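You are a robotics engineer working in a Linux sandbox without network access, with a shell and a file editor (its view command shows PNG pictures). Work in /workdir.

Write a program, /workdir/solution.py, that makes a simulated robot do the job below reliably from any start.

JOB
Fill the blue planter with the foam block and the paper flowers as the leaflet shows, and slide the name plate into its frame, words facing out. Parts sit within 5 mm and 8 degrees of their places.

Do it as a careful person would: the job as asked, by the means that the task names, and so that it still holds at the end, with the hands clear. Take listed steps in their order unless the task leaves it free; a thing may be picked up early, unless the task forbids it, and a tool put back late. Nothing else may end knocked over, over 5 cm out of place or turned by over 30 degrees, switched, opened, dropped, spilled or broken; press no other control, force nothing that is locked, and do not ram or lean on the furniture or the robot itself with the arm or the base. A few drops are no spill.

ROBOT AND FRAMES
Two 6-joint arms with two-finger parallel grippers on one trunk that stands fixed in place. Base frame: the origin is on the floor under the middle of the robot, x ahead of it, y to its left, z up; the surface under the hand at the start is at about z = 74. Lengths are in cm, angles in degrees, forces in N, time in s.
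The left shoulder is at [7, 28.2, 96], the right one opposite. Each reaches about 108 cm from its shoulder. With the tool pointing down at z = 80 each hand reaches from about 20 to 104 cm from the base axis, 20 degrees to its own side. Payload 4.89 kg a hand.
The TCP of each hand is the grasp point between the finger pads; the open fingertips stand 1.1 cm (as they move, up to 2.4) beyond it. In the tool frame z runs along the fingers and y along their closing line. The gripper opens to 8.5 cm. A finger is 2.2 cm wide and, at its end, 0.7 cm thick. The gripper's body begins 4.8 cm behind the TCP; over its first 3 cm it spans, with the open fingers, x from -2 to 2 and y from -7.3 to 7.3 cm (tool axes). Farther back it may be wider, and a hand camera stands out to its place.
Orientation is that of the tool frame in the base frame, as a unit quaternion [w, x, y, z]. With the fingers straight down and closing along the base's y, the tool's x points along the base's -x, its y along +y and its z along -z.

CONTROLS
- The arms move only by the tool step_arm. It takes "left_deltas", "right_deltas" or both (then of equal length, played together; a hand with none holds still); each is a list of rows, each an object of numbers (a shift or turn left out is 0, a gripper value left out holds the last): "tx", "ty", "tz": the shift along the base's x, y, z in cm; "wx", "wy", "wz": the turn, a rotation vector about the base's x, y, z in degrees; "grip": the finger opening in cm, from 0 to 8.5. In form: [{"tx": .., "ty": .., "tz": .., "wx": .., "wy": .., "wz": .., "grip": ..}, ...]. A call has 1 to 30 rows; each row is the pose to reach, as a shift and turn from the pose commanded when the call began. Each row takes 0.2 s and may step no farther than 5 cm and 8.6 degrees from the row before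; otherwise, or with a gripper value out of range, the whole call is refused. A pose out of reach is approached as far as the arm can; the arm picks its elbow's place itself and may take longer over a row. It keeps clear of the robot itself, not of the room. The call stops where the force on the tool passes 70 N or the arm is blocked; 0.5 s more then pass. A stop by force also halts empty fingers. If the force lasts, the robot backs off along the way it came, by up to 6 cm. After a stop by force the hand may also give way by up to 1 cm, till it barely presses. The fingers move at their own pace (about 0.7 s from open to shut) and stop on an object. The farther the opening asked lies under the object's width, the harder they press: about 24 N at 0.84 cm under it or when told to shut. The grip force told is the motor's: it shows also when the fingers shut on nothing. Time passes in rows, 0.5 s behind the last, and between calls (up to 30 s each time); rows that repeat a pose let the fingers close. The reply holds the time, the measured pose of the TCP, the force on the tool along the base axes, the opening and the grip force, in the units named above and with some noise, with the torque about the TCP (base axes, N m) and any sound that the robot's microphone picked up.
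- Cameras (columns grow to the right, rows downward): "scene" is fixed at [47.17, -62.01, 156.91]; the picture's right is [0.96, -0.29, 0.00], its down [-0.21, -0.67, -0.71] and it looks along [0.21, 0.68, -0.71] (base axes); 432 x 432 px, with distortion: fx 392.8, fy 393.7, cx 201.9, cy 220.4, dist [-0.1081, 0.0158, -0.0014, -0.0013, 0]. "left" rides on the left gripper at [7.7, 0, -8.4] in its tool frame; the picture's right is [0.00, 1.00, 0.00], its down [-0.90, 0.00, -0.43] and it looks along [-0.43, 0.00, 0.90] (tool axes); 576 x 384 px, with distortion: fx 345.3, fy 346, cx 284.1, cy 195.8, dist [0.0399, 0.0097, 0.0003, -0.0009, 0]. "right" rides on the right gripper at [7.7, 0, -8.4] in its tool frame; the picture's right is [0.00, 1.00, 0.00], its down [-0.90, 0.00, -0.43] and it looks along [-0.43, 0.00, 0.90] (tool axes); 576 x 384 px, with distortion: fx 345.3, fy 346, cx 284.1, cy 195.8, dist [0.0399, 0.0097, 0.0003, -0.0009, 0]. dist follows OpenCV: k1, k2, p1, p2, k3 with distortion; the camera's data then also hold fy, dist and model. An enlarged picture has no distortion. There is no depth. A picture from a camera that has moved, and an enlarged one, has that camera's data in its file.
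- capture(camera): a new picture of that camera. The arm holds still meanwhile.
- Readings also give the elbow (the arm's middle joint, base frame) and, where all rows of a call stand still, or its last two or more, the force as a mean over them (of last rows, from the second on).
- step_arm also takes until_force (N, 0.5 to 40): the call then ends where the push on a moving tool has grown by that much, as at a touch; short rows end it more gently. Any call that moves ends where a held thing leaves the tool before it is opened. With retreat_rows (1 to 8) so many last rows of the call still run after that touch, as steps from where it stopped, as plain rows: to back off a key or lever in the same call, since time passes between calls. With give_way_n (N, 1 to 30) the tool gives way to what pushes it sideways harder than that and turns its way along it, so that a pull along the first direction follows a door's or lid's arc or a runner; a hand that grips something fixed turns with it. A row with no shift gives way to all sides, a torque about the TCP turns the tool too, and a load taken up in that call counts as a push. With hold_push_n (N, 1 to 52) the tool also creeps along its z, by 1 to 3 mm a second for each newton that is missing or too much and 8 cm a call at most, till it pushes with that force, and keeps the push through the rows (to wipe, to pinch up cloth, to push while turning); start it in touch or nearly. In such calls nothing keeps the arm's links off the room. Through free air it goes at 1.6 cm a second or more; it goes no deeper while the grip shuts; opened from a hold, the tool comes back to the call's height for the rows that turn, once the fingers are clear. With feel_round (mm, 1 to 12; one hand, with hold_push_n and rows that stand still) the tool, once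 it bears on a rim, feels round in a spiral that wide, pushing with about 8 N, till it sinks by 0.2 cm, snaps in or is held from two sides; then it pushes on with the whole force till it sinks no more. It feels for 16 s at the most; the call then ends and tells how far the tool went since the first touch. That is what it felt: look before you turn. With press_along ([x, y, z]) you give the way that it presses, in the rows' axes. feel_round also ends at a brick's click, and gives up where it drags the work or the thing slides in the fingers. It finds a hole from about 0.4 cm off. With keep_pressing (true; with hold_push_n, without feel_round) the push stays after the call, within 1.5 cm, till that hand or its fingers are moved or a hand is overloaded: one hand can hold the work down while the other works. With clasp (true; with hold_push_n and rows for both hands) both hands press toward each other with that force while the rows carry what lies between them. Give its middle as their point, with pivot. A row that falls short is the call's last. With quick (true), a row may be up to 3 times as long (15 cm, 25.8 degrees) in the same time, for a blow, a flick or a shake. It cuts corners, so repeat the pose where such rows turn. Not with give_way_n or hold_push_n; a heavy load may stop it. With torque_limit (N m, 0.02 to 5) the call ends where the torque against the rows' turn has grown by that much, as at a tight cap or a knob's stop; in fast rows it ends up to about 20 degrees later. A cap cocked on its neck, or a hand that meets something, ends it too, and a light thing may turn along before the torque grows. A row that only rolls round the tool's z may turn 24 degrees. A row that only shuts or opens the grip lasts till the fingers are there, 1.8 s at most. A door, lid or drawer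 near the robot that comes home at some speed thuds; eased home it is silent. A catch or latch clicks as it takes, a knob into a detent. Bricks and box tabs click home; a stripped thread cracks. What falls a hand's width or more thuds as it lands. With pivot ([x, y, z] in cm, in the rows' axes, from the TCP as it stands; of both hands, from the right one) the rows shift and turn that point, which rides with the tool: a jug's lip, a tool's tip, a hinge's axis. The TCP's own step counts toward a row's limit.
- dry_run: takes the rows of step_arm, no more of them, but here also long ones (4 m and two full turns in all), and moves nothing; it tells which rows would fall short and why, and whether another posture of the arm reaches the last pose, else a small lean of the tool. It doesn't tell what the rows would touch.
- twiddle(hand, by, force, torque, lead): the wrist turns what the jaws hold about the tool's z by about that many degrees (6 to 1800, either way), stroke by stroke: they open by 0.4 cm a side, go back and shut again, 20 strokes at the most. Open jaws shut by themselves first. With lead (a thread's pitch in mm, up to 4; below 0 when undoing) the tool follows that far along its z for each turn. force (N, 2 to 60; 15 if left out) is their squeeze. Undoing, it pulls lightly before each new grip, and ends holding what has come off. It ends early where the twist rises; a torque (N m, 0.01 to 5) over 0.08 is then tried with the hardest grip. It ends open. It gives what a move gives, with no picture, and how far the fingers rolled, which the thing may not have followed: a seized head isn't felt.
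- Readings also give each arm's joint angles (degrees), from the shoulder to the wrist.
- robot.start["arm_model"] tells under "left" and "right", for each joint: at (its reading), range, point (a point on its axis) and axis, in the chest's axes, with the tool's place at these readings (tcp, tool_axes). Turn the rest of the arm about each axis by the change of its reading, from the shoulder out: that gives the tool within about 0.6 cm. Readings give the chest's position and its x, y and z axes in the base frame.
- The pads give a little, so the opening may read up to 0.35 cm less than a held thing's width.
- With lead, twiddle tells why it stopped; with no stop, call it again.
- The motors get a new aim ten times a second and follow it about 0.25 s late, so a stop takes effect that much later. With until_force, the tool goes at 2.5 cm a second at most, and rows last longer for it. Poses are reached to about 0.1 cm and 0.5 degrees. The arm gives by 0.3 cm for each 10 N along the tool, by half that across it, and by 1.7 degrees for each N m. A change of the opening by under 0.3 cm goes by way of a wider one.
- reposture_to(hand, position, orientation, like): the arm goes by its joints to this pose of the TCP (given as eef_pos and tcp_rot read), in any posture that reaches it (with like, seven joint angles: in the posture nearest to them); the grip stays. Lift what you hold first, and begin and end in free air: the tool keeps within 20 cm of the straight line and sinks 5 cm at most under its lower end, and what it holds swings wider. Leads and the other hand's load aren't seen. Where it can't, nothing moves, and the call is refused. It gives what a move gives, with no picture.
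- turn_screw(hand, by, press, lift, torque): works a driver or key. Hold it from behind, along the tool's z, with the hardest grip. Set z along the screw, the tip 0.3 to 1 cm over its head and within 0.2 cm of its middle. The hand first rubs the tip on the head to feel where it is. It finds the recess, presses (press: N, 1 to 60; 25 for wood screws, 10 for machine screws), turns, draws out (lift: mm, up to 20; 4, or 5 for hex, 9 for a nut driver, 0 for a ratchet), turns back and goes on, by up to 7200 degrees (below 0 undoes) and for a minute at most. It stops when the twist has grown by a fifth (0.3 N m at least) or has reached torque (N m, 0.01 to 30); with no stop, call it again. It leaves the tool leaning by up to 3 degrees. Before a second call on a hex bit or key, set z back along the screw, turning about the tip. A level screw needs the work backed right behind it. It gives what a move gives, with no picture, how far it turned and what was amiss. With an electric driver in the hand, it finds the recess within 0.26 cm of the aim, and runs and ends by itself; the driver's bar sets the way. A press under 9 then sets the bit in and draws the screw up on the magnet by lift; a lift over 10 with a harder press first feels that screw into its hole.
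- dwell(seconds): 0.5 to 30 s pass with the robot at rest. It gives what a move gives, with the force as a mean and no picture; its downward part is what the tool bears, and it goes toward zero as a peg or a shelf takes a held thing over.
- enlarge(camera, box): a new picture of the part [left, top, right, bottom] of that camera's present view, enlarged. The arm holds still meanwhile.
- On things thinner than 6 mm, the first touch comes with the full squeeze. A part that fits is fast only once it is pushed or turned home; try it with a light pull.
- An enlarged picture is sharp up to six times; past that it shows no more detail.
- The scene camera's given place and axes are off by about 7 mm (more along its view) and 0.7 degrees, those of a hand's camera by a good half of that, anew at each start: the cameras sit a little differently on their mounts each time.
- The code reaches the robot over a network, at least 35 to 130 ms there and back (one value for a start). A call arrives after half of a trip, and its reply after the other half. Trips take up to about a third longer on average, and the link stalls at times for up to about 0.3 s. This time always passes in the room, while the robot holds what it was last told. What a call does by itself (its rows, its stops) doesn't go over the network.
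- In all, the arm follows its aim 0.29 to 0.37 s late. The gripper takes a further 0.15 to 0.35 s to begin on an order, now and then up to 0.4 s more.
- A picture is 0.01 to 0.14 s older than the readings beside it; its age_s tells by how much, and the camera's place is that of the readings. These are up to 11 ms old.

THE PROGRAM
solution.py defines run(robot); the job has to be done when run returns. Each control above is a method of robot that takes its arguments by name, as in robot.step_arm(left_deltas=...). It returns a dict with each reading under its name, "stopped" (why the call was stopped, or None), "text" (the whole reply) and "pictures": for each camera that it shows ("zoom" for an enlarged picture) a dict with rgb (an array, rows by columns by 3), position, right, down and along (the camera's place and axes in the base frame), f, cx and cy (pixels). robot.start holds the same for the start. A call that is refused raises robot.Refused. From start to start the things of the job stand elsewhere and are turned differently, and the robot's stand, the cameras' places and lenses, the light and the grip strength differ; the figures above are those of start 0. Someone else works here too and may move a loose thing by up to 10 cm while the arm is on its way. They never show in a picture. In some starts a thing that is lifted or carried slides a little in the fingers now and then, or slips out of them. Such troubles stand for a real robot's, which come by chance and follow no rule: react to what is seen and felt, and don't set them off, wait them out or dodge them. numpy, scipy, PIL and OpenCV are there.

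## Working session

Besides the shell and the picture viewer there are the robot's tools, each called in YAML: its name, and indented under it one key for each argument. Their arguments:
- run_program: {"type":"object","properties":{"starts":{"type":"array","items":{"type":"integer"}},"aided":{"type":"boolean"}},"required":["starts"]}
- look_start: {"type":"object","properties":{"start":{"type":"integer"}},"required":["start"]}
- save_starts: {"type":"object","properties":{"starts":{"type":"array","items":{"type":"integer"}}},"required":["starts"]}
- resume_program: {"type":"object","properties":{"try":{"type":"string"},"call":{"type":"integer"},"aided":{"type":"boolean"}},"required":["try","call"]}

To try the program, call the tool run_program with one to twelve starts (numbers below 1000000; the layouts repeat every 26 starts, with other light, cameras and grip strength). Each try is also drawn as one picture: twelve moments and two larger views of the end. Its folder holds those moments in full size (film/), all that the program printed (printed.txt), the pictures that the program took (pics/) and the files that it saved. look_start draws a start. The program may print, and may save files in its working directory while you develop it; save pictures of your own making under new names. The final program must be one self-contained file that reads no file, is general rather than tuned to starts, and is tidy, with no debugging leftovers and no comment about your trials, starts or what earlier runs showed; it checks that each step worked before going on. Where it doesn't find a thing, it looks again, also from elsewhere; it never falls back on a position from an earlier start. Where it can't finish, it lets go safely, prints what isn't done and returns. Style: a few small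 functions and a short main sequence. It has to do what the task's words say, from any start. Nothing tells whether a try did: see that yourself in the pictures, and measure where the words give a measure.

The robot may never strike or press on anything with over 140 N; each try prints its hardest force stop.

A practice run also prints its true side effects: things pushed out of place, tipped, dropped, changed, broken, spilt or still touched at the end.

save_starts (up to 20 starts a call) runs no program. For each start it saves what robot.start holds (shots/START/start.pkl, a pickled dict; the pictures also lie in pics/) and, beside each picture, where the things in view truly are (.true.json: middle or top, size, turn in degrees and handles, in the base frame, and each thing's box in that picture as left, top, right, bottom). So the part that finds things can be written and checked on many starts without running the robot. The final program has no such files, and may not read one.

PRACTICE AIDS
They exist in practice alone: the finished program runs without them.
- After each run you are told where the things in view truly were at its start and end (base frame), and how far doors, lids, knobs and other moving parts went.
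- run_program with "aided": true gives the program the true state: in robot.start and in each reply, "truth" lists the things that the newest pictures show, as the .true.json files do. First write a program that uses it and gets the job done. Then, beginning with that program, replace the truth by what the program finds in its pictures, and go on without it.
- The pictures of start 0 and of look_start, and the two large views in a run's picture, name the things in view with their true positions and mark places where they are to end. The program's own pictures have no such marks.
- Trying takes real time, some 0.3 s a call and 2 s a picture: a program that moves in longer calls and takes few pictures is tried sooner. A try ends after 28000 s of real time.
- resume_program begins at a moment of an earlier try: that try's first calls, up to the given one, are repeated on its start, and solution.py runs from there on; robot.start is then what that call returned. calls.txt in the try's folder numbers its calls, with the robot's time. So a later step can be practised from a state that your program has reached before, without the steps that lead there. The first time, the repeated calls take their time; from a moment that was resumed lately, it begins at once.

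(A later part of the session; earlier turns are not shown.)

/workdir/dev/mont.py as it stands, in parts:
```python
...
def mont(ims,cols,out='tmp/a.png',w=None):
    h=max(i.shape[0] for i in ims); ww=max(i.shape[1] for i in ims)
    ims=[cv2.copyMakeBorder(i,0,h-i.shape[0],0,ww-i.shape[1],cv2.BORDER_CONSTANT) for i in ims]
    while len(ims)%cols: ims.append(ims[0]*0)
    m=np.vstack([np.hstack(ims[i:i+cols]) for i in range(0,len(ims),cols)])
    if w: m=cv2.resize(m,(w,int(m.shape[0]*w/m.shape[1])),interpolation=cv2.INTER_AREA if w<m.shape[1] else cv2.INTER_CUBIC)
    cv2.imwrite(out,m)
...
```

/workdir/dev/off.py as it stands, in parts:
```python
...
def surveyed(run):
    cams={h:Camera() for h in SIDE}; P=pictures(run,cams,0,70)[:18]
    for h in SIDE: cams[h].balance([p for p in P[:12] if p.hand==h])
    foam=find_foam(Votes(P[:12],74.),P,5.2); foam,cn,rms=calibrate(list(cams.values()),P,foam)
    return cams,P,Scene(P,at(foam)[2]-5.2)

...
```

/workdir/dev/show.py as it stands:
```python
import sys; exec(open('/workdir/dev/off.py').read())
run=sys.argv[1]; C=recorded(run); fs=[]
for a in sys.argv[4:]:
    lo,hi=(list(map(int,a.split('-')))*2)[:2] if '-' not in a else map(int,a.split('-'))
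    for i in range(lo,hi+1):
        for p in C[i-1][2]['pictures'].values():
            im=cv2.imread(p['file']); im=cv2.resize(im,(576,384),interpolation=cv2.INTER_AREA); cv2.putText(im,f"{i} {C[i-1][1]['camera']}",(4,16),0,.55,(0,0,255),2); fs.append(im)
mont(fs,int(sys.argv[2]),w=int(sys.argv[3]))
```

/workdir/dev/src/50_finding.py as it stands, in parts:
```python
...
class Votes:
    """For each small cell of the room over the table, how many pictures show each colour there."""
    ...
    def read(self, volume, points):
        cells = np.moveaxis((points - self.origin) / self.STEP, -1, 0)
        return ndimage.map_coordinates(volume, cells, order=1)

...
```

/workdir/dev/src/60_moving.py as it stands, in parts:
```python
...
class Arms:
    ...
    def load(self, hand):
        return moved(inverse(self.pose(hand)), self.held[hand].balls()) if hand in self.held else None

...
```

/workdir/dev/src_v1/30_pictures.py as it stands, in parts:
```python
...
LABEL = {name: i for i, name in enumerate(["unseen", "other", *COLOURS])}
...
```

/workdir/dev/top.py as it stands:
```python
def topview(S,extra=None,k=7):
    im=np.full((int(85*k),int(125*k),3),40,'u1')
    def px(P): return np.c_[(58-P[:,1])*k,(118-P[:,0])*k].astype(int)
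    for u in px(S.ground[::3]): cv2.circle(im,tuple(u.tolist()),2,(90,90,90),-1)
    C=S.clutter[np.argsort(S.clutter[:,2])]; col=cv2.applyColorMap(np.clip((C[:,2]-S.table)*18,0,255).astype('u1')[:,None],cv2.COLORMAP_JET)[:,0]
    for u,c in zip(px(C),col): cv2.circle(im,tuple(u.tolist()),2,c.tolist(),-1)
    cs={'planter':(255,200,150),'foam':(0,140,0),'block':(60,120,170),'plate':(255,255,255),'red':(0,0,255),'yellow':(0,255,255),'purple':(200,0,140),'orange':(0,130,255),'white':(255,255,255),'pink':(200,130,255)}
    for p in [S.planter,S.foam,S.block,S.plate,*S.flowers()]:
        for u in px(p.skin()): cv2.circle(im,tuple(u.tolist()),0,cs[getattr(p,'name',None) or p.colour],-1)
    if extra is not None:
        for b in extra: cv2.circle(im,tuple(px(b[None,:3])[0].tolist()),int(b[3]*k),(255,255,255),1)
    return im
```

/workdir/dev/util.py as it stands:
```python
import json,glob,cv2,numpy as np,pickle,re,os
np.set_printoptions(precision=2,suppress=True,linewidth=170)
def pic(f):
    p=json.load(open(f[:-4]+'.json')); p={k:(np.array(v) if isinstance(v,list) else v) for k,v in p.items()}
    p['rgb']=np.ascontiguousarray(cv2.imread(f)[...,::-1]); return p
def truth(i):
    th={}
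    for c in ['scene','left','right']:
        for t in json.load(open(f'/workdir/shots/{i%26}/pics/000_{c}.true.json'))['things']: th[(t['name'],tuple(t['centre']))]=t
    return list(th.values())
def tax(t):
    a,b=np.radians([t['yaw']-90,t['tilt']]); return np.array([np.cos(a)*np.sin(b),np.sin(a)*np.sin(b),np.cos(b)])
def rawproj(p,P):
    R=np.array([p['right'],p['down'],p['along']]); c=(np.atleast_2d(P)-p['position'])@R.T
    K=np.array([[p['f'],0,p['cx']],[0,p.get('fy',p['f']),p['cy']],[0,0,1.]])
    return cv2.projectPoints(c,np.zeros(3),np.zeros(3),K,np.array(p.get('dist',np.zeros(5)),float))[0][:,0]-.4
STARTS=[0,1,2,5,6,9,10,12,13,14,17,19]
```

```bash
cd /workdir; cat > tmp/d74.py <<'E'
exec(open('/workdir/dev/off.py').read()); exec(open('/workdir/dev/top.py').read())
note=lambda *a:0
ims=[]
for s in (74,77,75,64):
    cams,P,S=surveyed(f'runs/015_start{s}')
    ims.append(topview(S))
mont(ims,2,w=800)
E
python tmp/d74.py; ls runs/015_start74 runs/015_start75; cat dev/mont.py
```

```text
runs/015_start74:
calls.pkl
calls.txt
film
film.png
log.txt
pics
printed.txt
solution.py
start.pkl

runs/015_start75:
calls.txt
film
film.png
log.txt
pics
printed.txt
solution.py
start.pkl
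import sys,cv2,pickle,numpy as np
def mont(ims,cols,out='tmp/a.png',w=None):
    h=max(i.shape[0] for i in ims); ww=max(i.shape[1] for i in ims)
    ims=[cv2.copyMakeBorder(i,0,h-i.shape[0],0,ww-i.shape[1],cv2.BORDER_CONSTANT) for i in ims]
    while len(ims)%cols: ims.append(ims[0]*0)
    m=np.vstack([np.hstack(ims[i:i+cols]) for i in range(0,len(ims),cols)])
    if w: m=cv2.resize(m,(w,int(m.shape[0]*w/m.shape[1])),interpolation=cv2.INTER_AREA if w<m.shape[1] else cv2.INTER_CUBIC)
    cv2.imwrite(out,m)
def load(f):
    if f.endswith('pkl'): return np.ascontiguousarray(pickle.load(open(f,'rb'))['pic']['rgb'][...,::-1])
    return cv2.imread(f)
if __name__=='__main__':
    cols=int(sys.argv[1]); w=int(sys.argv[2]); ims=[]
    for f in sys.argv[3:]:
        im=load(f); cv2.putText(im,f.split('/')[-1][:-4],(4,16),0,.55,(0,0,255),1); ims.append(im)
    mont(ims,cols,w=w or None)Traceback (most recent call last):
  File "/workdir/tmp/d74.py", line 5, in <module>
    cams,P,S=surveyed(f'runs/015_start{s}')
             ~~~~~~~~^^^^^^^^^^^^^^^^^^^^^^
  File "<string>", line 55, in surveyed
  File "<string>", line 49, in pictures
  File "<string>", line 19, in recorded
FileNotFoundError: [Errno 2] No such file or directory: 'runs/015_start75/calls.pkl'
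```

```bash
cd /workdir; sed -i 's/(74,77,75,64)/(74,77,66,64)/' tmp/d74.py; python tmp/d74.py; du -sh runs/015_start75 runs; df -h . | tail -1
```

```text
310M	runs/015_start75
1.1G	runs
/dev/vda        252G  3.0G   79G   4% /
```

View /workdir/tmp/a.png

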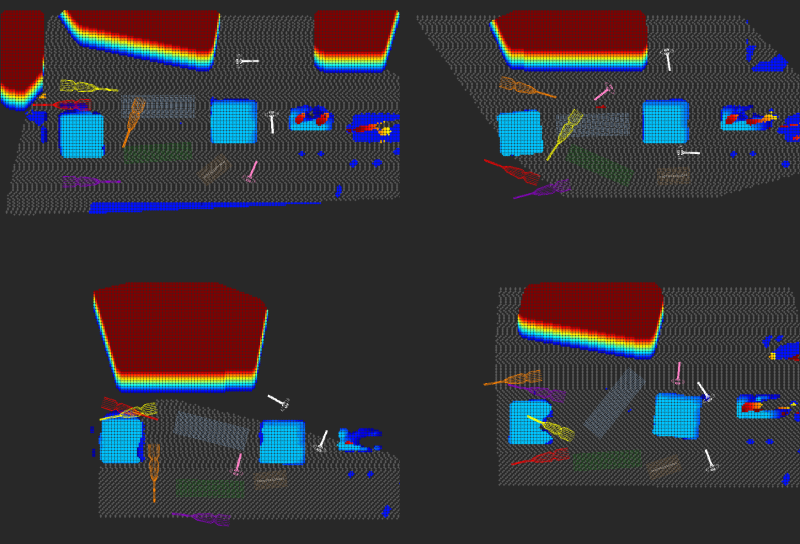

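```bash
cd /workdir; python dev/show.py runs/015_start74 4 1600 1-32; cp tmp/a.png tmp/b.png; python dev/show.py runs/015_start77 4 1600 1-32; cp tmp/a.png tmp/c.png; grep -i -B1 -A8 '"table\|bench' shots/0/pics/000_scene.true.json | head -40; python - <<'E'
import json
T=json.load(open('/workdir/shots/22/pics/000_scene.true.json'))
print([t['name'] for t in (T if isinstance(T,list) else T['things'])])
E
```

```text
['blue planter', 'dry foam block', 'red crepe tulip', 'yellow crepe tulip', 'purple crepe tulip', 'orange crepe tulip', 'white crepe daisy', 'pink crepe daisy', 'white crepe daisy', 'name plate', 'stem block', 'slotted block', 'stem block', 'brass bush', 'black shafted roller']
```

View /workdir/tmp/b.png

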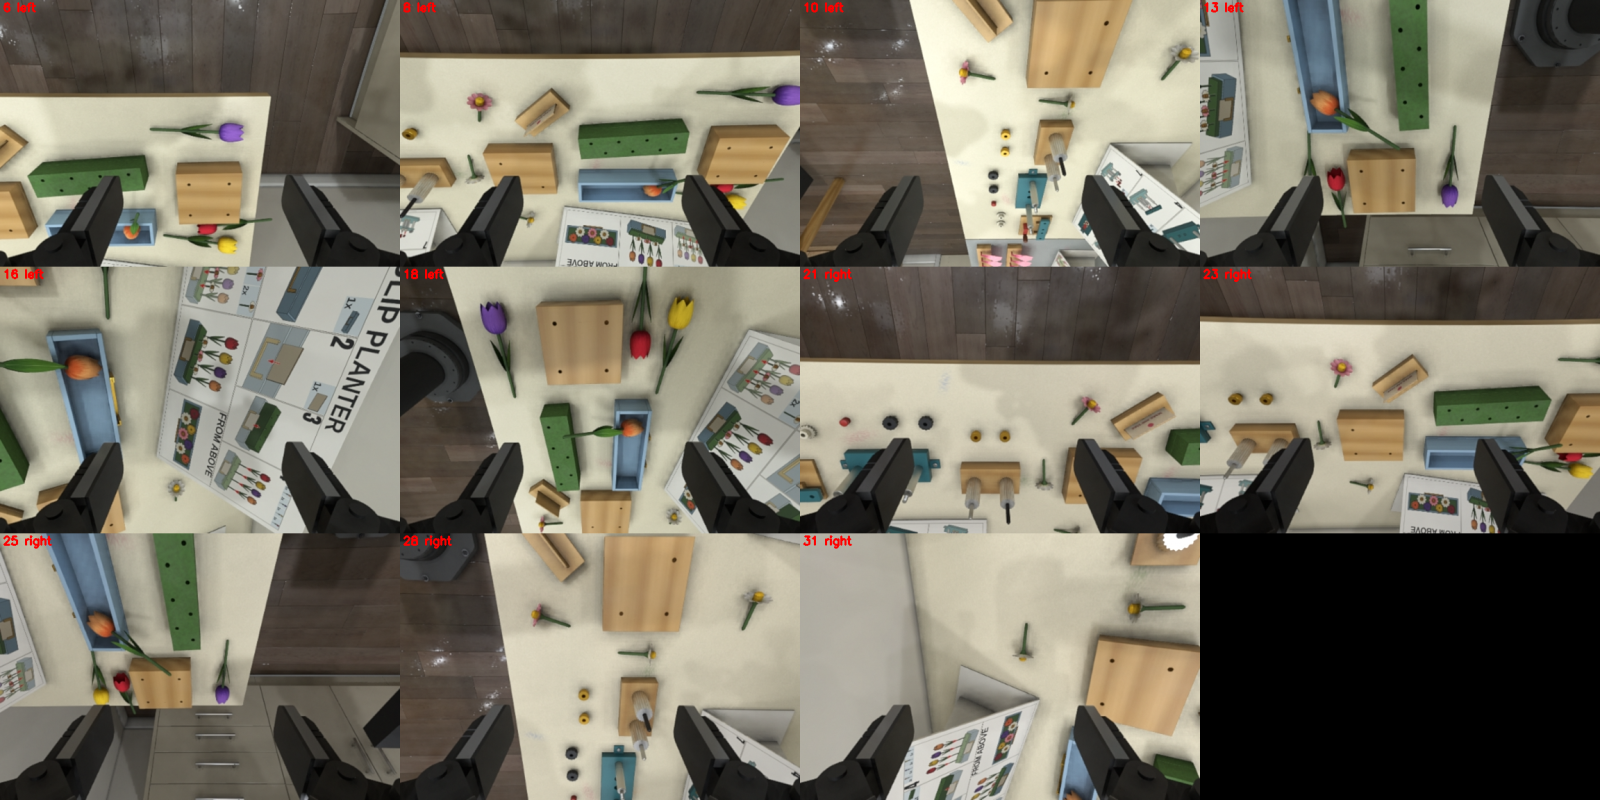

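View /workdir/tmp/c.png

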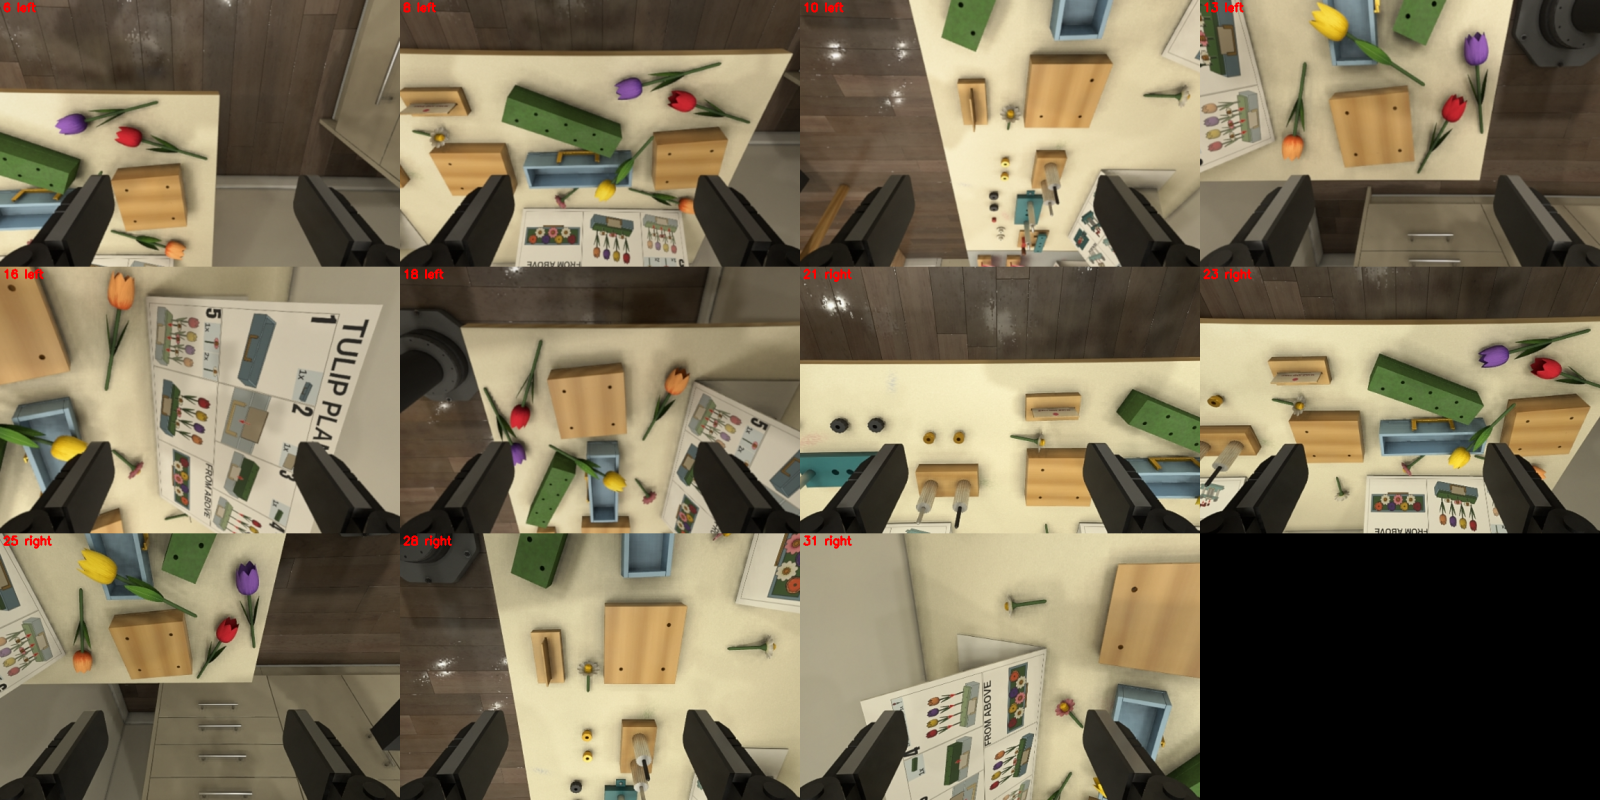

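```bash
cd /workdir; ls runs; cat dev/surveys.py; cat > tmp/layers.py <<'E'
exec(open('/workdir/dev/off.py').read()); exec(open('/workdir/dev/top.py').read())
note=lambda *a:0
import os
from multiprocessing import Pool
def f(run):
    cams,P,S=surveyed(run)
    V=Votes(P,S.table)
    return run,V.counts[:,:,:,0].copy(),S.table
runs=[r for r in sorted(glob.glob('runs/01[345]_start*')) if os.path.exists(r+'/calls.pkl')]
with Pool(4) as p: R=p.map(f,runs)
pickle.dump(R,open('tmp/layers.pkl','wb'))
E
nproc; time python tmp/layers.py
```

```text
003_start17
004_start0
005_start0
006_start0
007_start0
008_start0
008_start1
008_start10
008_start12
008_start13
008_start14
008_start17
008_start19
008_start2
008_start5
008_start6
008_start9
009_start22
010_start0
010_start1
010_start2
011_start15
011_start21
011_start22
011_start25
012_start0
012_start5
012_start7
013_start0
013_start7
014_start26
014_start29
014_start32
014_start39
015_start64
015_start66
015_start69
015_start71
015_start72
015_start73
015_start74
015_start75
015_start76
015_start77
exec(open('/workdir/dev/off.py').read())
np.set_printoptions(precision=1,suppress=True,linewidth=200)
def note(*a): pass
import re
_conf=confirmed
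def confirmed(guesses,pictures):
    guesses=list(guesses); r=_conf(guesses,pictures); ALL.extend((likeness(f,pictures),f) for f in guesses); return r
for run in sys.argv[1:]:
    ALL=[]; cams,P,S=surveyed(run); last=0
    marks=[int(m) for m in re.findall(r'^\[(\d+)\] scene',open(run+'/log.txt').read(),re.M)] if os.path.exists(run+'/log.txt') else [0]
    for k,n in enumerate(marks):
        t=time.time()
        if k: 
            ALL=[]; Q=[q for q in pictures(run,cams,max(n-45,0),n)]; full=[i for i,q in enumerate(Q) if q.rgb.shape[0]==384]; S=Scene(Q[full[-12]:],S.table)
        good=[s for s,f in ALL if f in S.loose]; bad=[s for s,f in ALL if all(length(f.point(3)-g.point(3))>2 for g in S.flowers())]
        print(run[5:],n,len(S.flowers()),'planted',len(S.planted),'scores',np.sort(good).round(2).tolist(),'best other',round(max(bad+[0]),2),round(time.time()-t))
2
real	1m31.920s
user	2m59.731s
sys	0m1.472s
```

```bash
cd /workdir; cat > tmp/l2.py <<'E'
exec(open('/workdir/dev/off.py').read())
R=pickle.load(open('tmp/layers.pkl','rb')); ims=[]
for run,C,t in R:
    seen=C[1:].sum(0)
    im=np.stack([C[LABEL['paper']]/(seen+.7),C[LABEL['table']]/(seen+.7),C[LABEL['other']]/(seen+.7)],-1)
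    im=(im[::-1,::-1]*255).astype('u1').copy(); im=cv2.resize(im,None,fx=1.5,fy=1.5,interpolation=0); cv2.putText(im,run[5:],(4,250),0,.5,(255,255,255),1); ims.append(im)
mont(ims,4)
E
python tmp/l2.py
```

```text
(no output)
```

View /workdir/tmp/a.png

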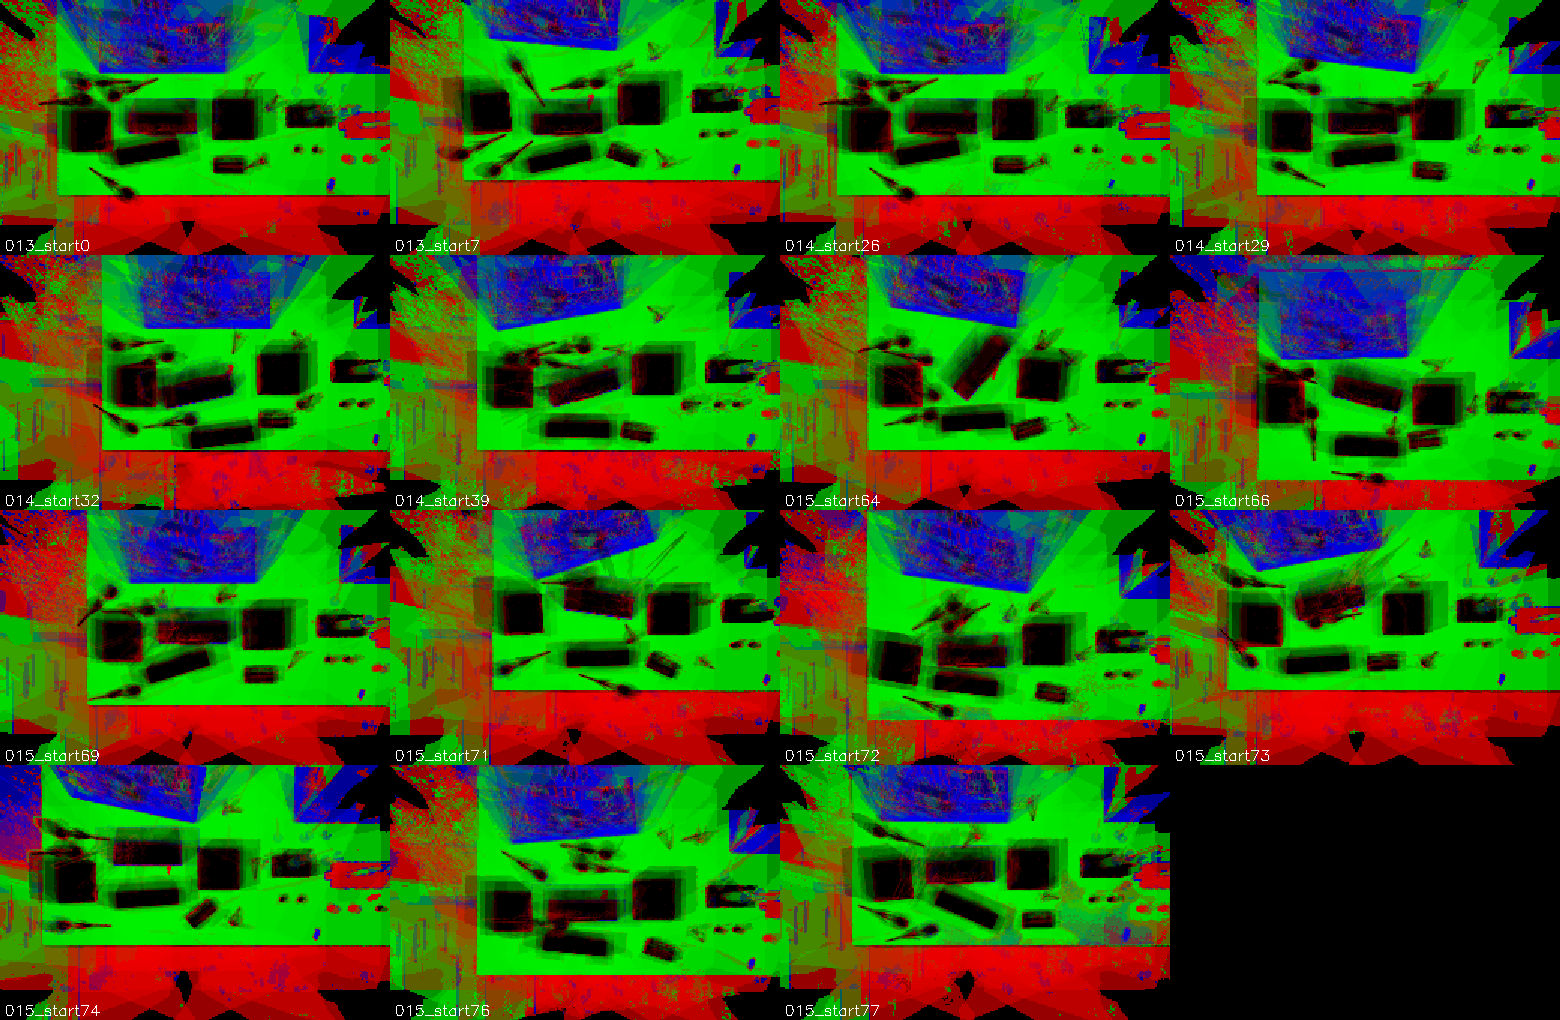

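```bash
cd /workdir; cat > tmp/l3.py <<'E'
exec(open('/workdir/dev/off.py').read())
R=pickle.load(open('tmp/layers.pkl','rb')); ims=[]
for run,C,t in R:
    out=[]
    for w in (1.5,2,3,4,6):
        ev=C[LABEL['table']]-w*C[LABEL['other']].astype(float)
        s=ev[::-1].cumsum(0)[::-1].cumsum(1); n,l=np.unravel_index(s.argmax(),s.shape); out.append((30+n*.5,-72+l*.5))
    print(run,*[f'{a},{b}' for a,b in out])
E
python tmp/l3.py; grep -n "pick\|TROUBLE\|scene\|robot" runs/015_start75/log.txt | cut -c1-170 | head -60
```

```text
runs/013_start0 50.0,38.5 50.0,38.5 50.0,38.5 50.0,38.5 50.0,-8.0
runs/013_start7 55.0,33.5 55.0,33.5 55.0,33.0 55.0,33.0 55.0,33.0
runs/014_start26 50.0,38.5 50.0,38.5 50.0,38.5 50.0,38.5 50.0,-1.5
runs/014_start29 50.0,28.5 50.0,28.5 50.0,28.5 50.0,28.5 50.0,28.5
runs/014_start32 50.0,23.5 50.0,23.5 50.0,23.5 50.0,23.5 50.0,23.5
runs/014_start39 50.0,28.5 50.0,28.5 50.0,28.5 50.0,28.5 50.0,-9.5
runs/015_start64 50.0,28.5 50.0,28.5 50.0,28.5 50.0,28.5 50.0,10.0
runs/015_start66 40.0,28.5 40.0,28.0 40.0,28.0 40.0,28.0 40.0,-19.5
runs/015_start69 50.0,28.5 50.0,28.5 50.0,28.5 50.0,28.5 50.0,-11.0
runs/015_start71 55.0,23.5 55.0,23.5 55.0,23.0 55.0,23.0 55.0,23.0
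runs/015_start72 45.0,28.5 45.0,28.5 45.0,28.5 45.0,28.5 45.0,-17.5
runs/015_start73 55.0,38.5 55.0,38.0 55.0,38.0 55.0,38.0 55.0,-4.5
runs/015_start74 55.0,43.5 55.0,43.5 55.0,43.5 55.0,43.5 55.0,43.5
runs/015_start76 45.0,28.5 45.0,28.5 45.0,28.5 45.0,28.5 45.0,28.5
runs/015_start77 55.0,57.0 55.0,33.5 55.0,33.5 55.0,33.5 85.0,-11.5
2:[48] scene 73.99 planter [80.79  0.92 78.59] -122.3 foam [64.58  3.39 79.19] []
5:[48] pick orange tulip right -7.8 tool z [ 0.36  0.04 -0.93] grasp [ 1.34  0.   15.08] [-0.91  0.    0.42]
8:[64] pick red tulip right -10.28 tool z [-0.01  0.   -1.  ] grasp [ 1.07  0.   15.79] [-1.    0.   -0.09]
12:[84] pick plate right 1.84 tool z [ 0.  0. -1.] grasp [0.   0.   1.08] [ 0.  0. -1.]
19:[104] pick foam left 3.98 tool z [ 0.  0. -1.] grasp [-6.3   0.    0.74] [ 0.  0. -1.]
27:[128] pick red tulip right 0.7 tool z [ 0.07  0.42 -0.91] grasp [1.76 0.   5.51] [-0.86  0.   -0.52]
35:[157] pick yellow tulip left -0.28 tool z [ 0.03 -0.38 -0.93] grasp [1.76 0.   5.51] [-0.86  0.   -0.52]
43:[182] pick purple tulip left 0.29 tool z [-0.03 -0.31 -0.95] grasp [2.01 0.   5.49] [-0.91  0.   -0.41]
51:[208] pick orange tulip right 0.12 tool z [-0.08  0.41 -0.91] grasp [1.76 0.   5.51] [-0.86  0.   -0.52]
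59:[233] pick white daisy right 0.97 tool z [ 0.22  0.07 -0.97] grasp [1.69 0.   4.14] [-0.91  0.   -0.41]
67:[260] pick pink daisy right 0.1 tool z [ 0.01  0.27 -0.96] grasp [1.59 0.   3.92] [-0.86  0.   -0.52]
75:[285] pick white daisy right -0.03 tool z [-0.05  0.27 -0.96] grasp [1.59 0.   3.92] [-0.86  0.   -0.52]
83:[343] scene 73.99 planter [75.42  3.68 78.59] 57.7 foam [80.61  2.49 79.15] []
87:[347] pick red tulip left -5.32 tool z [ 0.45 -0.72 -0.52] grasp [ 1.45  0.   16.72] [-0.82  0.   -0.57]
90:[363] pick yellow tulip left 1.4 tool z [ 0.77 -0.28 -0.57] grasp [1.81 0.   5.61] [-0.82  0.   -0.57]
92:[368]   robot: stopped in row 14 (left hand): the force on the tool changed by as much as was asked; the commanded pose now lies on the row's line, as far along as the
93:[369]   robot: stopped in row 4 (left hand): the force on the tool changed by as much as was asked; the commanded pose now lies on the row's line, as far along as the 
94:[371] TROUBLE the fingers did not get the yellow tulip
102:[402] scene 73.99 planter [80.76  0.67 78.59] -122.2 foam [80.76  0.67 79.99] [1, 2, 3, 4, 5, 6]
108:[419] pick red tulip left -3.85 tool z [-0.01  0.01 -1.  ] grasp [1.85 0.   4.98] [-1.    0.   -0.09]
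111:[433] pick red tulip left -4.26 tool z [ 0.01  0.01 -1.  ] grasp [1.85 0.   4.98] [-1.    0.   -0.09]
114:[445] pick red tulip left -4.44 tool z [ 0.01  0.01 -1.  ] grasp [1.85 0.   4.98] [-1.    0.   -0.09]
117:[457] pick red tulip left -4.51 tool z [ 0.    0.01 -1.  ] grasp [1.85 0.   4.98] [-1.    0.   -0.09]
120:[469] pick red tulip left -4.47 tool z [ 0.    0.01 -1.  ] grasp [1.85 0.   4.98] [-1.    0.   -0.09]
123:[479]   robot: stopped in row 6 (left hand): the force on the tool changed by as much as was asked; the commanded pose now lies on the row's line, as far along as the
124:[481] pick red tulip left -4.56 tool z [ 0.    0.01 -1.  ] grasp [1.85 0.   4.98] [-1.    0.   -0.09]
127:[493] pick red tulip left -4.49 tool z [ 0.01  0.01 -1.  ] grasp [1.85 0.   4.98] [-1.    0.   -0.09]
130:[505] pick red tulip left -4.41 tool z [ 0.01  0.02 -1.  ] grasp [1.85 0.   4.98] [-1.    0.   -0.09]
133:[517] pick red tulip left -4.39 tool z [ 0.01  0.02 -1.  ] grasp [1.85 0.   4.98] [-1.    0.   -0.09]
136:[529] pick red tulip left -4.36 tool z [ 0.01  0.02 -1.  ] grasp [1.85 0.   4.98] [-1.    0.   -0.09]
139:[541] pick red tulip left -4.41 tool z [ 0.01  0.02 -1.  ] grasp [1.85 0.   4.98] [-1.    0.   -0.09]
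142:[553] pick red tulip left -4.54 tool z [ 0.01  0.02 -1.  ] grasp [1.85 0.   4.98] [-1.    0.   -0.09]
145:[563]   robot: stopped in row 7 (left hand): the force on the tool changed by as much as was asked; the commanded pose now lies on the row's line, as far along as the
146:[565] pick red tulip left -4.55 tool z [ 0.01  0.02 -1.  ] grasp [1.85 0.   4.98] [-1.    0.   -0.09]
149:[577] pick red tulip left -4.51 tool z [ 0.01  0.02 -1.  ] grasp [1.85 0.   4.98] [-1.    0.   -0.09]
152:[589] pick red tulip left -4.43 tool z [ 0.01  0.02 -1.  ] grasp [1.85 0.   4.98] [-1.    0.   -0.09]
155:[601] pick red tulip left -4.45 tool z [ 0.01  0.02 -1.  ] grasp [1.85 0.   4.98] [-1.    0.   -0.09]
158:[613] pick red tulip left -4.46 tool z [ 0.01  0.02 -1.  ] grasp [1.85 0.   4.98] [-1.    0.   -0.09]
161:[625] pick red tulip left -4.51 tool z [ 0.01  0.02 -1.  ] grasp [1.85 0.   4.98] [-1.    0.   -0.09]
164:[637] pick red tulip left -4.46 tool z [ 0.01  0.02 -1.  ] grasp [1.85 0.   4.98] [-1.    0.   -0.09]
167:[647]   robot: stopped in row 6 (left hand): the force on the tool changed by as much as was asked; the commanded pose now lies on the row's line, as far along as the
168:[649] pick red tulip left -4.43 tool z [ 0.01  0.02 -1.  ] grasp [1.85 0.   4.98] [-1.    0.   -0.09]
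171:[661] pick red tulip left -4.39 tool z [ 0.01  0.02 -1.  ] grasp [1.85 0.   4.98] [-1.    0.   -0.09]
174:[673] pick red tulip left -4.45 tool z [ 0.01  0.02 -1.  ] grasp [1.85 0.   4.98] [-1.    0.   -0.09]
177:[683]   robot: stopped in row 7 (left hand): the force on the tool changed by as much as was asked; the commanded pose now lies on the row's line, as far along as the
178:[685] pick red tulip left -4.44 tool z [ 0.01  0.02 -1.  ] grasp [1.85 0.   4.98] [-1.    0.   -0.09]
181:[697] pick red tulip left -4.42 tool z [ 0.01  0.02 -1.  ] grasp [1.85 0.   4.98] [-1.    0.   -0.09]
184:[709] pick red tulip left -4.29 tool z [ 0.01  0.02 -1.  ] grasp [1.85 0.   4.98] [-1.    0.   -0.09]
187:[721] pick red tulip left -4.34 tool z [ 0.01  0.02 -1.  ] grasp [1.85 0.   4.98] [-1.    0.   -0.09]
190:[733] pick red tulip left -4.33 tool z [ 0.01  0.02 -1.  ] grasp [1.85 0.   4.98] [-1.    0.   -0.09]
193:[745] pick red tulip left -4.32 tool z [ 0.01  0.02 -1.  ] grasp [1.85 0.   4.98] [-1.    0.   -0.09]
196:[757] pick red tulip left -4.45 tool z [ 0.01  0.02 -1.  ] grasp [1.85 0.   4.98] [-1.    0.   -0.09]
199:[769] pick red tulip left -4.48 tool z [ 0.01  0.02 -1.  ] grasp [1.85 0.   4.98] [-1.    0.   -0.09]
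202:[781] pick red tulip left -4.33 tool z [ 0.01  0.02 -1.  ] grasp [1.85 0.   4.98] [-1.    0.   -0.09]
205:[793] pick red tulip left -4.32 tool z [ 0.01  0.02 -1.  ] grasp [1.85 0.   4.98] [-1.    0.   -0.09]
208:[805] pick red tulip left -4.35 tool z [ 0.01  0.02 -1.  ] grasp [1.85 0.   4.98] [-1.    0.   -0.09]
211:[815]   robot: stopped in row 6 (left hand): the force on the tool changed by as much as was asked; the commanded pose now lies on the row's line, as far along as the
212:[817] pick red tulip left -4.44 tool z [ 0.01  0.02 -1.  ] grasp [1.85 0.   4.98] [-1.    0.   -0.09]
215:[829] pick red tulip left -4.46 tool z [ 0.01  0.02 -1.  ] grasp [1.85 0.   4.98] [-1.    0.   -0.09]
218:[841] pick red tulip left -4.36 tool z [ 0.01  0.02 -1.  ] grasp [1.85 0.   4.98] [-1.    0.   -0.09]
```

```bash
cd /workdir; grep -n "pick\|TROUBLE\|scene\|robot" runs/015_start64/log.txt | cut -c1-130 | awk 'NR<22 || NR>190' | head -50; grep -c pick runs/015_start64/log.txt; cat dev/stub.py; cat tmp/base.py
```

```text
2:[48] scene 73.97 planter [77.05 -9.08 78.57] -38.6 foam [59.13 -6.75 79.17] []
6:[53] pick plate right 1.77 tool z [ 0.  0. -1.] grasp [0.   0.   1.08] [ 0.  0. -1.]
13:[76] pick foam right 1.38 tool z [ 0.  0. -1.] grasp [0.   0.   0.74] [ 0.  0. -1.]
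21:[100] pick red tulip right 1.58 tool z [-0.09  0.42 -0.9 ] grasp [2.02 0.   5.66] [-0.86  0.   -0.52]
29:[126] pick yellow tulip right -0.33 tool z [ 0.51  0.76 -0.41] grasp [1.59 0.   5.41] [-0.86  0.   -0.52]
37:[156] TROUBLE the yellow tulip does not stand in its hole
45:[190] scene 73.97 planter [77.82 -9.25 78.57] -38.6 foam [77.82 -9.25 79.97] [0, 1]
49:[194] pick orange tulip left -3.55 tool z [-0.01 -0.01 -1.  ] grasp [1.85 0.   4.98] [-1.    0.   -0.09]
52:[209] pick purple tulip left -0.17 tool z [-0.12 -0.5  -0.86] grasp [2.13 0.   3.58] [-0.91  0.    0.42]
55:[222] pick purple tulip right -0.15 tool z [-0.5   0.18 -0.85] grasp [1.62 0.   5.53] [-0.79  0.   -0.62]
63:[252] pick orange tulip right -4.17 tool z [-0.01  0.01 -1.  ] grasp [1.85 0.   4.98] [-1.    0.   -0.09]
66:[265] pick orange tulip right -4.31 tool z [-0.02  0.01 -1.  ] grasp [1.85 0.   4.98] [-1.    0.   -0.09]
69:[278] pick orange tulip right -4.4 tool z [-0.02  0.01 -1.  ] grasp [1.85 0.   4.98] [-1.    0.   -0.09]
72:[288]   robot: stopped in row 7 (right hand): the force on the tool changed by as much as was asked; the commanded pose now lie
73:[290] pick orange tulip right -4.44 tool z [-0.02  0.02 -1.  ] grasp [1.85 0.   4.98] [-1.    0.   -0.09]
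76:[300]   robot: stopped in row 6 (right hand): the force on the tool changed by as much as was asked; the commanded pose now lie
77:[302] pick orange tulip right -4.33 tool z [-0.02  0.02 -1.  ] grasp [1.85 0.   4.98] [-1.    0.   -0.09]
80:[314] pick orange tulip right -4.34 tool z [-0.02  0.01 -1.  ] grasp [1.85 0.   4.98] [-1.    0.   -0.09]
83:[326] pick orange tulip right -4.28 tool z [-0.02  0.02 -1.  ] grasp [1.85 0.   4.98] [-1.    0.   -0.09]
86:[338] pick orange tulip right -4.23 tool z [-0.02  0.02 -1.  ] grasp [1.85 0.   4.98] [-1.    0.   -0.09]
89:[350] pick orange tulip right -4.29 tool z [-0.02  0.02 -1.  ] grasp [1.85 0.   4.98] [-1.    0.   -0.09]
569:[2210] pick orange tulip right -4.18 tool z [-0.02  0.01 -1.  ] grasp [1.85 0.   4.98] [-1.    0.   -0.09]
572:[2222] pick orange tulip right -4.24 tool z [-0.02  0.01 -1.  ] grasp [1.85 0.   4.98] [-1.    0.   -0.09]
575:[2234] pick orange tulip right -4.24 tool z [-0.02  0.01 -1.  ] grasp [1.85 0.   4.98] [-1.    0.   -0.09]
578:[2246] pick orange tulip right -4.21 tool z [-0.02  0.01 -1.  ] grasp [1.85 0.   4.98] [-1.    0.   -0.09]
581:[2258] pick orange tulip right -4.22 tool z [-0.02  0.01 -1.  ] grasp [1.85 0.   4.98] [-1.    0.   -0.09]
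584:[2270] pick orange tulip right -4.2 tool z [-0.02  0.01 -1.  ] grasp [1.85 0.   4.98] [-1.    0.   -0.09]
587:[2282] pick orange tulip right -4.25 tool z [-0.02  0.01 -1.  ] grasp [1.85 0.   4.98] [-1.    0.   -0.09]
590:[2294] pick orange tulip right -4.28 tool z [-0.02  0.02 -1.  ] grasp [1.85 0.   4.98] [-1.    0.   -0.09]
593:[2306] pick orange tulip right -4.15 tool z [-0.02  0.02 -1.  ] grasp [1.85 0.   4.98] [-1.    0.   -0.09]
596:[2318] pick orange tulip right -4.19 tool z [-0.02  0.02 -1.  ] grasp [1.85 0.   4.98] [-1.    0.   -0.09]
599:[2330] pick orange tulip right -4.08 tool z [-0.02  0.02 -1.  ] grasp [1.85 0.   4.98] [-1.    0.   -0.09]
602:[2342] pick orange tulip right -4.22 tool z [-0.02  0.01 -1.  ] grasp [1.85 0.   4.98] [-1.    0.   -0.09]
605:[2354] pick orange tulip right -4.19 tool z [-0.02  0.01 -1.  ] grasp [1.85 0.   4.98] [-1.    0.   -0.09]
608:[2366] pick orange tulip right -4.29 tool z [-0.02  0.01 -1.  ] grasp [1.85 0.   4.98] [-1.    0.   -0.09]
611:[2378] pick orange tulip right -4.26 tool z [-0.02  0.01 -1.  ] grasp [1.85 0.   4.98] [-1.    0.   -0.09]
614:[2390] pick orange tulip right -4.3 tool z [-0.02  0.02 -1.  ] grasp [1.85 0.   4.98] [-1.    0.   -0.09]
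617:[2400]   robot: stopped in row 6 (right hand): the force on the tool changed by as much as was asked; the commanded pose now l
618:[2402] pick orange tulip right -4.35 tool z [-0.02  0.02 -1.  ] grasp [1.85 0.   4.98] [-1.    0.   -0.09]
621:[2412]   robot: stopped in row 7 (right hand): the force on the tool changed by as much as was asked; the commanded pose now l
622:[2414] pick orange tulip right -4.4 tool z [-0.02  0.01 -1.  ] grasp [1.85 0.   4.98] [-1.    0.   -0.09]
625:[2424]   robot: stopped in row 6 (right hand): the force on the tool changed by as much as was asked; the commanded pose now l
626:[2426] pick orange tulip right -4.41 tool z [-0.02  0.01 -1.  ] grasp [1.85 0.   4.98] [-1.    0.   -0.09]
629:[2436]   robot: stopped in row 6 (right hand): the force on the tool changed by as much as was asked; the commanded pose now l
630:[2438] pick orange tulip right -4.53 tool z [-0.02  0.01 -1.  ] grasp [1.85 0.   4.98] [-1.    0.   -0.09]
633:[2448]   robot: stopped in row 6 (right hand): the force on the tool changed by as much as was asked; the commanded pose now l
634:[2450] pick orange tulip right -4.53 tool z [-0.02  0.01 -1.  ] grasp [1.85 0.   4.98] [-1.    0.   -0.09]
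637:[2460]   robot: stopped in row 6 (right hand): the force on the tool changed by as much as was asked; the commanded pose now l
638:[2462] pick orange tulip right -4.53 tool z [-0.02  0.01 -1.  ] grasp [1.85 0.   4.98] [-1.    0.   -0.09]
641:[2472]   robot: stopped in row 6 (right hand): the force on the tool changed by as much as was asked; the commanded pose now l
200
exec(open('/workdir/dev/off.py').read())
import sys,traceback
class Stub:
    Refused=ValueError
    def __init__(s):
        s.T={h:parking(h) for h in SIDE}; s.g={h:8.5 for h in SIDE}; s.n=0; s.rows=0; s.width=0; s.start=s.read()
    def read(s):
        r={'stopped':None}
        for h in SIDE:
            r[h+'_eef_pos']=at(s.T[h]).copy(); r[h+'_tcp_rot']=np.roll(Rotation.from_matrix(s.T[h][:3,:3]).as_quat(),1); r[h+'_finger_gap']=s.g[h]; r[h+'_wrist_force']=[0,0,0]
        return r
    def step_arm(s,**k):
        s.n+=1
        for h in SIDE:
            rows=k.get(h+'_deltas')
            if not rows: continue
            assert len(rows)<=30; s.rows+=len(rows)
            prev=T0=s.T[h]
            for r in rows:
                v=np.array([r.get(q,0.) for q in ROW_KEYS]); T=turn(v[3:])@T0; T[:3,3]=at(T0)+v[:3]
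                d,w=difference(prev,T); assert length(d)<=5 and length(w)<=8.6,(d,w); prev=T
                if 'grip' in r: s.g[h]=r['grip'] or s.width
            s.T[h]=prev
        return s.read()
def scene_of(a):
    f=f'/workdir/tmp/scene_{a}.pkl'
    if os.path.exists(f): return pickle.load(open(f,'rb'))
    st=int(a.strip('n')); S=(surveyed(glob.glob(f'runs/*_start{st}')[0] if 0 else f'runs/011_start{st}') if a[0]=='n' else old_surveyed(st))[2]
    dz=74-S.table
    for p in [S.planter,S.foam,S.block,S.plate,*S.loose]: p.pose=shift(dz*Z)@p.pose
    S.clutter=S.clutter+dz*Z; S.ground=S.ground+dz*Z; S.edge=S.edge+dz*Z; S.table=74.
    pickle.dump(S,open(f,'wb')); return S

Rig.picture=lambda *a:None
_pick=pick_up
def pick_up(rig,move,*a): rig.robot.width=move.widths[1]; return _pick(rig,move,*a)
def note(*a):
    if a[0] in ('pick',): print('  ',*a[1:4],a[5],'s',round((a[7]+2.3*a[8])[2],1))
if __name__=='__main__':
  for a in sys.argv[1:]:
    t0=time.time(); R=Stub(); rig=Rig(R); rig.scene=scene_of(a); rig.table=74.
    for f in rig.scene.loose: f.species=TULIP if f.species.name=='tulip' else DAISY; f.settle(74.)
    print('==',a); Scene.stands_in=lambda *a:True; measure=lambda *a:True
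    try: work(rig); print('undone',rig.scene.undone())
    except Trouble as e: print('TROUBLE',e,[f.name for f in traceback.extract_tb(e.__traceback__)])
    print('calls',R.n,'rows',R.rows,'cpu',round(time.time()-t0))
import sys; sys.argv=sys.argv[:1]
src=open('dev/stub.py').read().split("if __name__")[0]; exec(src)
np.set_printoptions(precision=2,suppress=True,linewidth=200)
Scene.stands_in=lambda *a:True; measure=lambda *a:True
def setup(a):
    R=Stub(); rig=Rig(R); rig.scene=scene_of(a); rig.table=74.
    for f in rig.scene.loose: f.species=TULIP if f.species.name=='tulip' else DAISY; f.settle(74.)
    return rig
```

```bash
cd /workdir; sed -n 76,101p runs/015_start75/log.txt | cut -c1-260; head -5 runs/015_start75/calls.txt; grep -n "capture\|enlarge" runs/015_start75/calls.txt | awk -F: '$1<350' | wc -l;  grep -n "capture\|enlarge" runs/015_start75/calls.txt | awk -F: '$1<350' | tail -16 | cut -c1-80; ls runs/015_start75/pics | sort -n | sed -n '1,8p;150,156p'
```

```text
[288] measure white daisy 50 moved [ 0.   -0.01 -0.01 -0.12 -0.   -0.  ] at [ 59.9  -28.04  74.24]
[292] gap 0.6 [ 0.01 -0.05  0.05]
[298] measure planter 63 moved [ 0.08 -0.    0.    0.    0.    0.12] at [80.81  0.69 78.59]
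[298] measure white daisy 42 moved [-0.02  0.04 -0.09 -1.85  1.15 -0.01] at [70.52 -0.44 83.79]
[298] measure foam 3 moved [-0.09  0.03  0.   -0.    0.   -0.  ] at [80.87  0.77 80.05]
[301] ease True 8 [-0.03  0.09 -0.08] [-0.1, -0.4, 0.3]
[308] measure white daisy 35 moved [ 0.    0.    0.03  0.08  0.72 -0.  ] at [76.89 -3.11 76.88]
[343] scene 73.99 planter [75.42  3.68 78.59] 57.7 foam [80.61  2.49 79.15] []
[343] loose red tulip [86.7  6.8 85.8] yellow tulip [83.5  2.5 85.9] purple tulip [80.5 -2.2 85.7] orange tulip [77.5 -6.9 85.7] white daisy [83.7  8.7 81.9]
[347] measure plate 0 moved [-0.  0.  0.  0.  0.  0.] at [78.47  1.75 79.79]
[347] undone ['name plate', 'foam block', 'red tulip', 'yellow tulip', 'purple tulip', 'orange tulip', 'white daisy', 'pink daisy', 'white daisy']
[347] pick red tulip left -5.32 tool z [ 0.45 -0.72 -0.52] grasp [ 1.45  0.   16.72] [-0.82  0.   -0.57]
[352] measure red tulip 24 moved [ 0.    0.36 -0.06  1.16 -0.   -0.  ] at [86.68  6.14 76.72]
[356] gap 3.67 [-0.03 -0.03  0.06]
[363] pick yellow tulip left 1.4 tool z [ 0.77 -0.28 -0.57] grasp [1.81 0.   5.61] [-0.82  0.   -0.57]
[366] measure yellow tulip 25 moved [-0.    0.14  1.65  1.13  0.    0.  ] at [83.37  2.24 78.51]
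[368]   robot: stopped in row 14 (left hand): the force on the tool changed by as much as was asked; the commanded pose now lies on the row's line, as far along as the tool got ["stopped in row 14 (left hand): the force on the tool changed by as much as was as
[369]   robot: stopped in row 4 (left hand): the force on the tool changed by as much as was asked; the commanded pose now lies on the row's line, as far along as the tool got ["stopped in row 4 (left hand): the force on the tool changed by as much as was aske
[371] TROUBLE the fingers did not get the yellow tulip
[402] measure red tulip 0 moved [0. 0. 0. 0. 0. 0.] at [86.18  6.83 76.79]
[402] measure yellow tulip 46 moved [-0.    0.   -0.03  1.38  0.64  0.  ] at [83.3   2.27 76.76]
[402] measure purple tulip 47 moved [-0.   -0.   -0.04  0.36 -0.59 -0.  ] at [80.42 -2.3  76.75]
[402] measure orange tulip 42 moved [-0.   -0.   -0.05 -0.98  0.51  0.  ] at [77.54 -6.87 76.75]
[402] measure white daisy 66 moved [ 0.    0.   -0.06  1.36 -0.96 -0.  ] at [82.54  5.94 76.73]
[402] measure pink daisy 65 moved [-0.   -0.    0.39  0.26  0.28  0.  ] at [79.66  1.37 77.18]
[402] measure white daisy 63 moved [ 0.    0.   -0.1   1.94 -1.47  0.  ] at [76.78 -3.2  76.69]
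1 1.3 s step_arm
2 2.7 s step_arm
3 7.4 s step_arm
4 11.1 s step_arm
5 14.2 s step_arm
93
312:312 859.4 s capture
314:314 863.2 s capture
316:316 869.5 s capture
319:319 879.7 s capture
322:322 890.9 s capture
324:324 894.2 s capture
327:327 902.5 s capture
329:329 906.4 s capture
331:331 912.7 s capture
334:334 923.1 s capture
337:337 934.4 s capture
339:339 937.7 s capture
341:341 943.6 s enlarge
343:343 949.1 s enlarge
345:345 961.4 s enlarge
347:347 963.0 s enlarge
000_left.json
000_left.png
000_right.json
000_right.png
000_scene.json
000_scene.png
008_left.json
008_left.png
335_zoom.png
343_zoom.json
343_zoom.png
344_zoom.json
344_zoom.png
345_left.json
345_left.png
```

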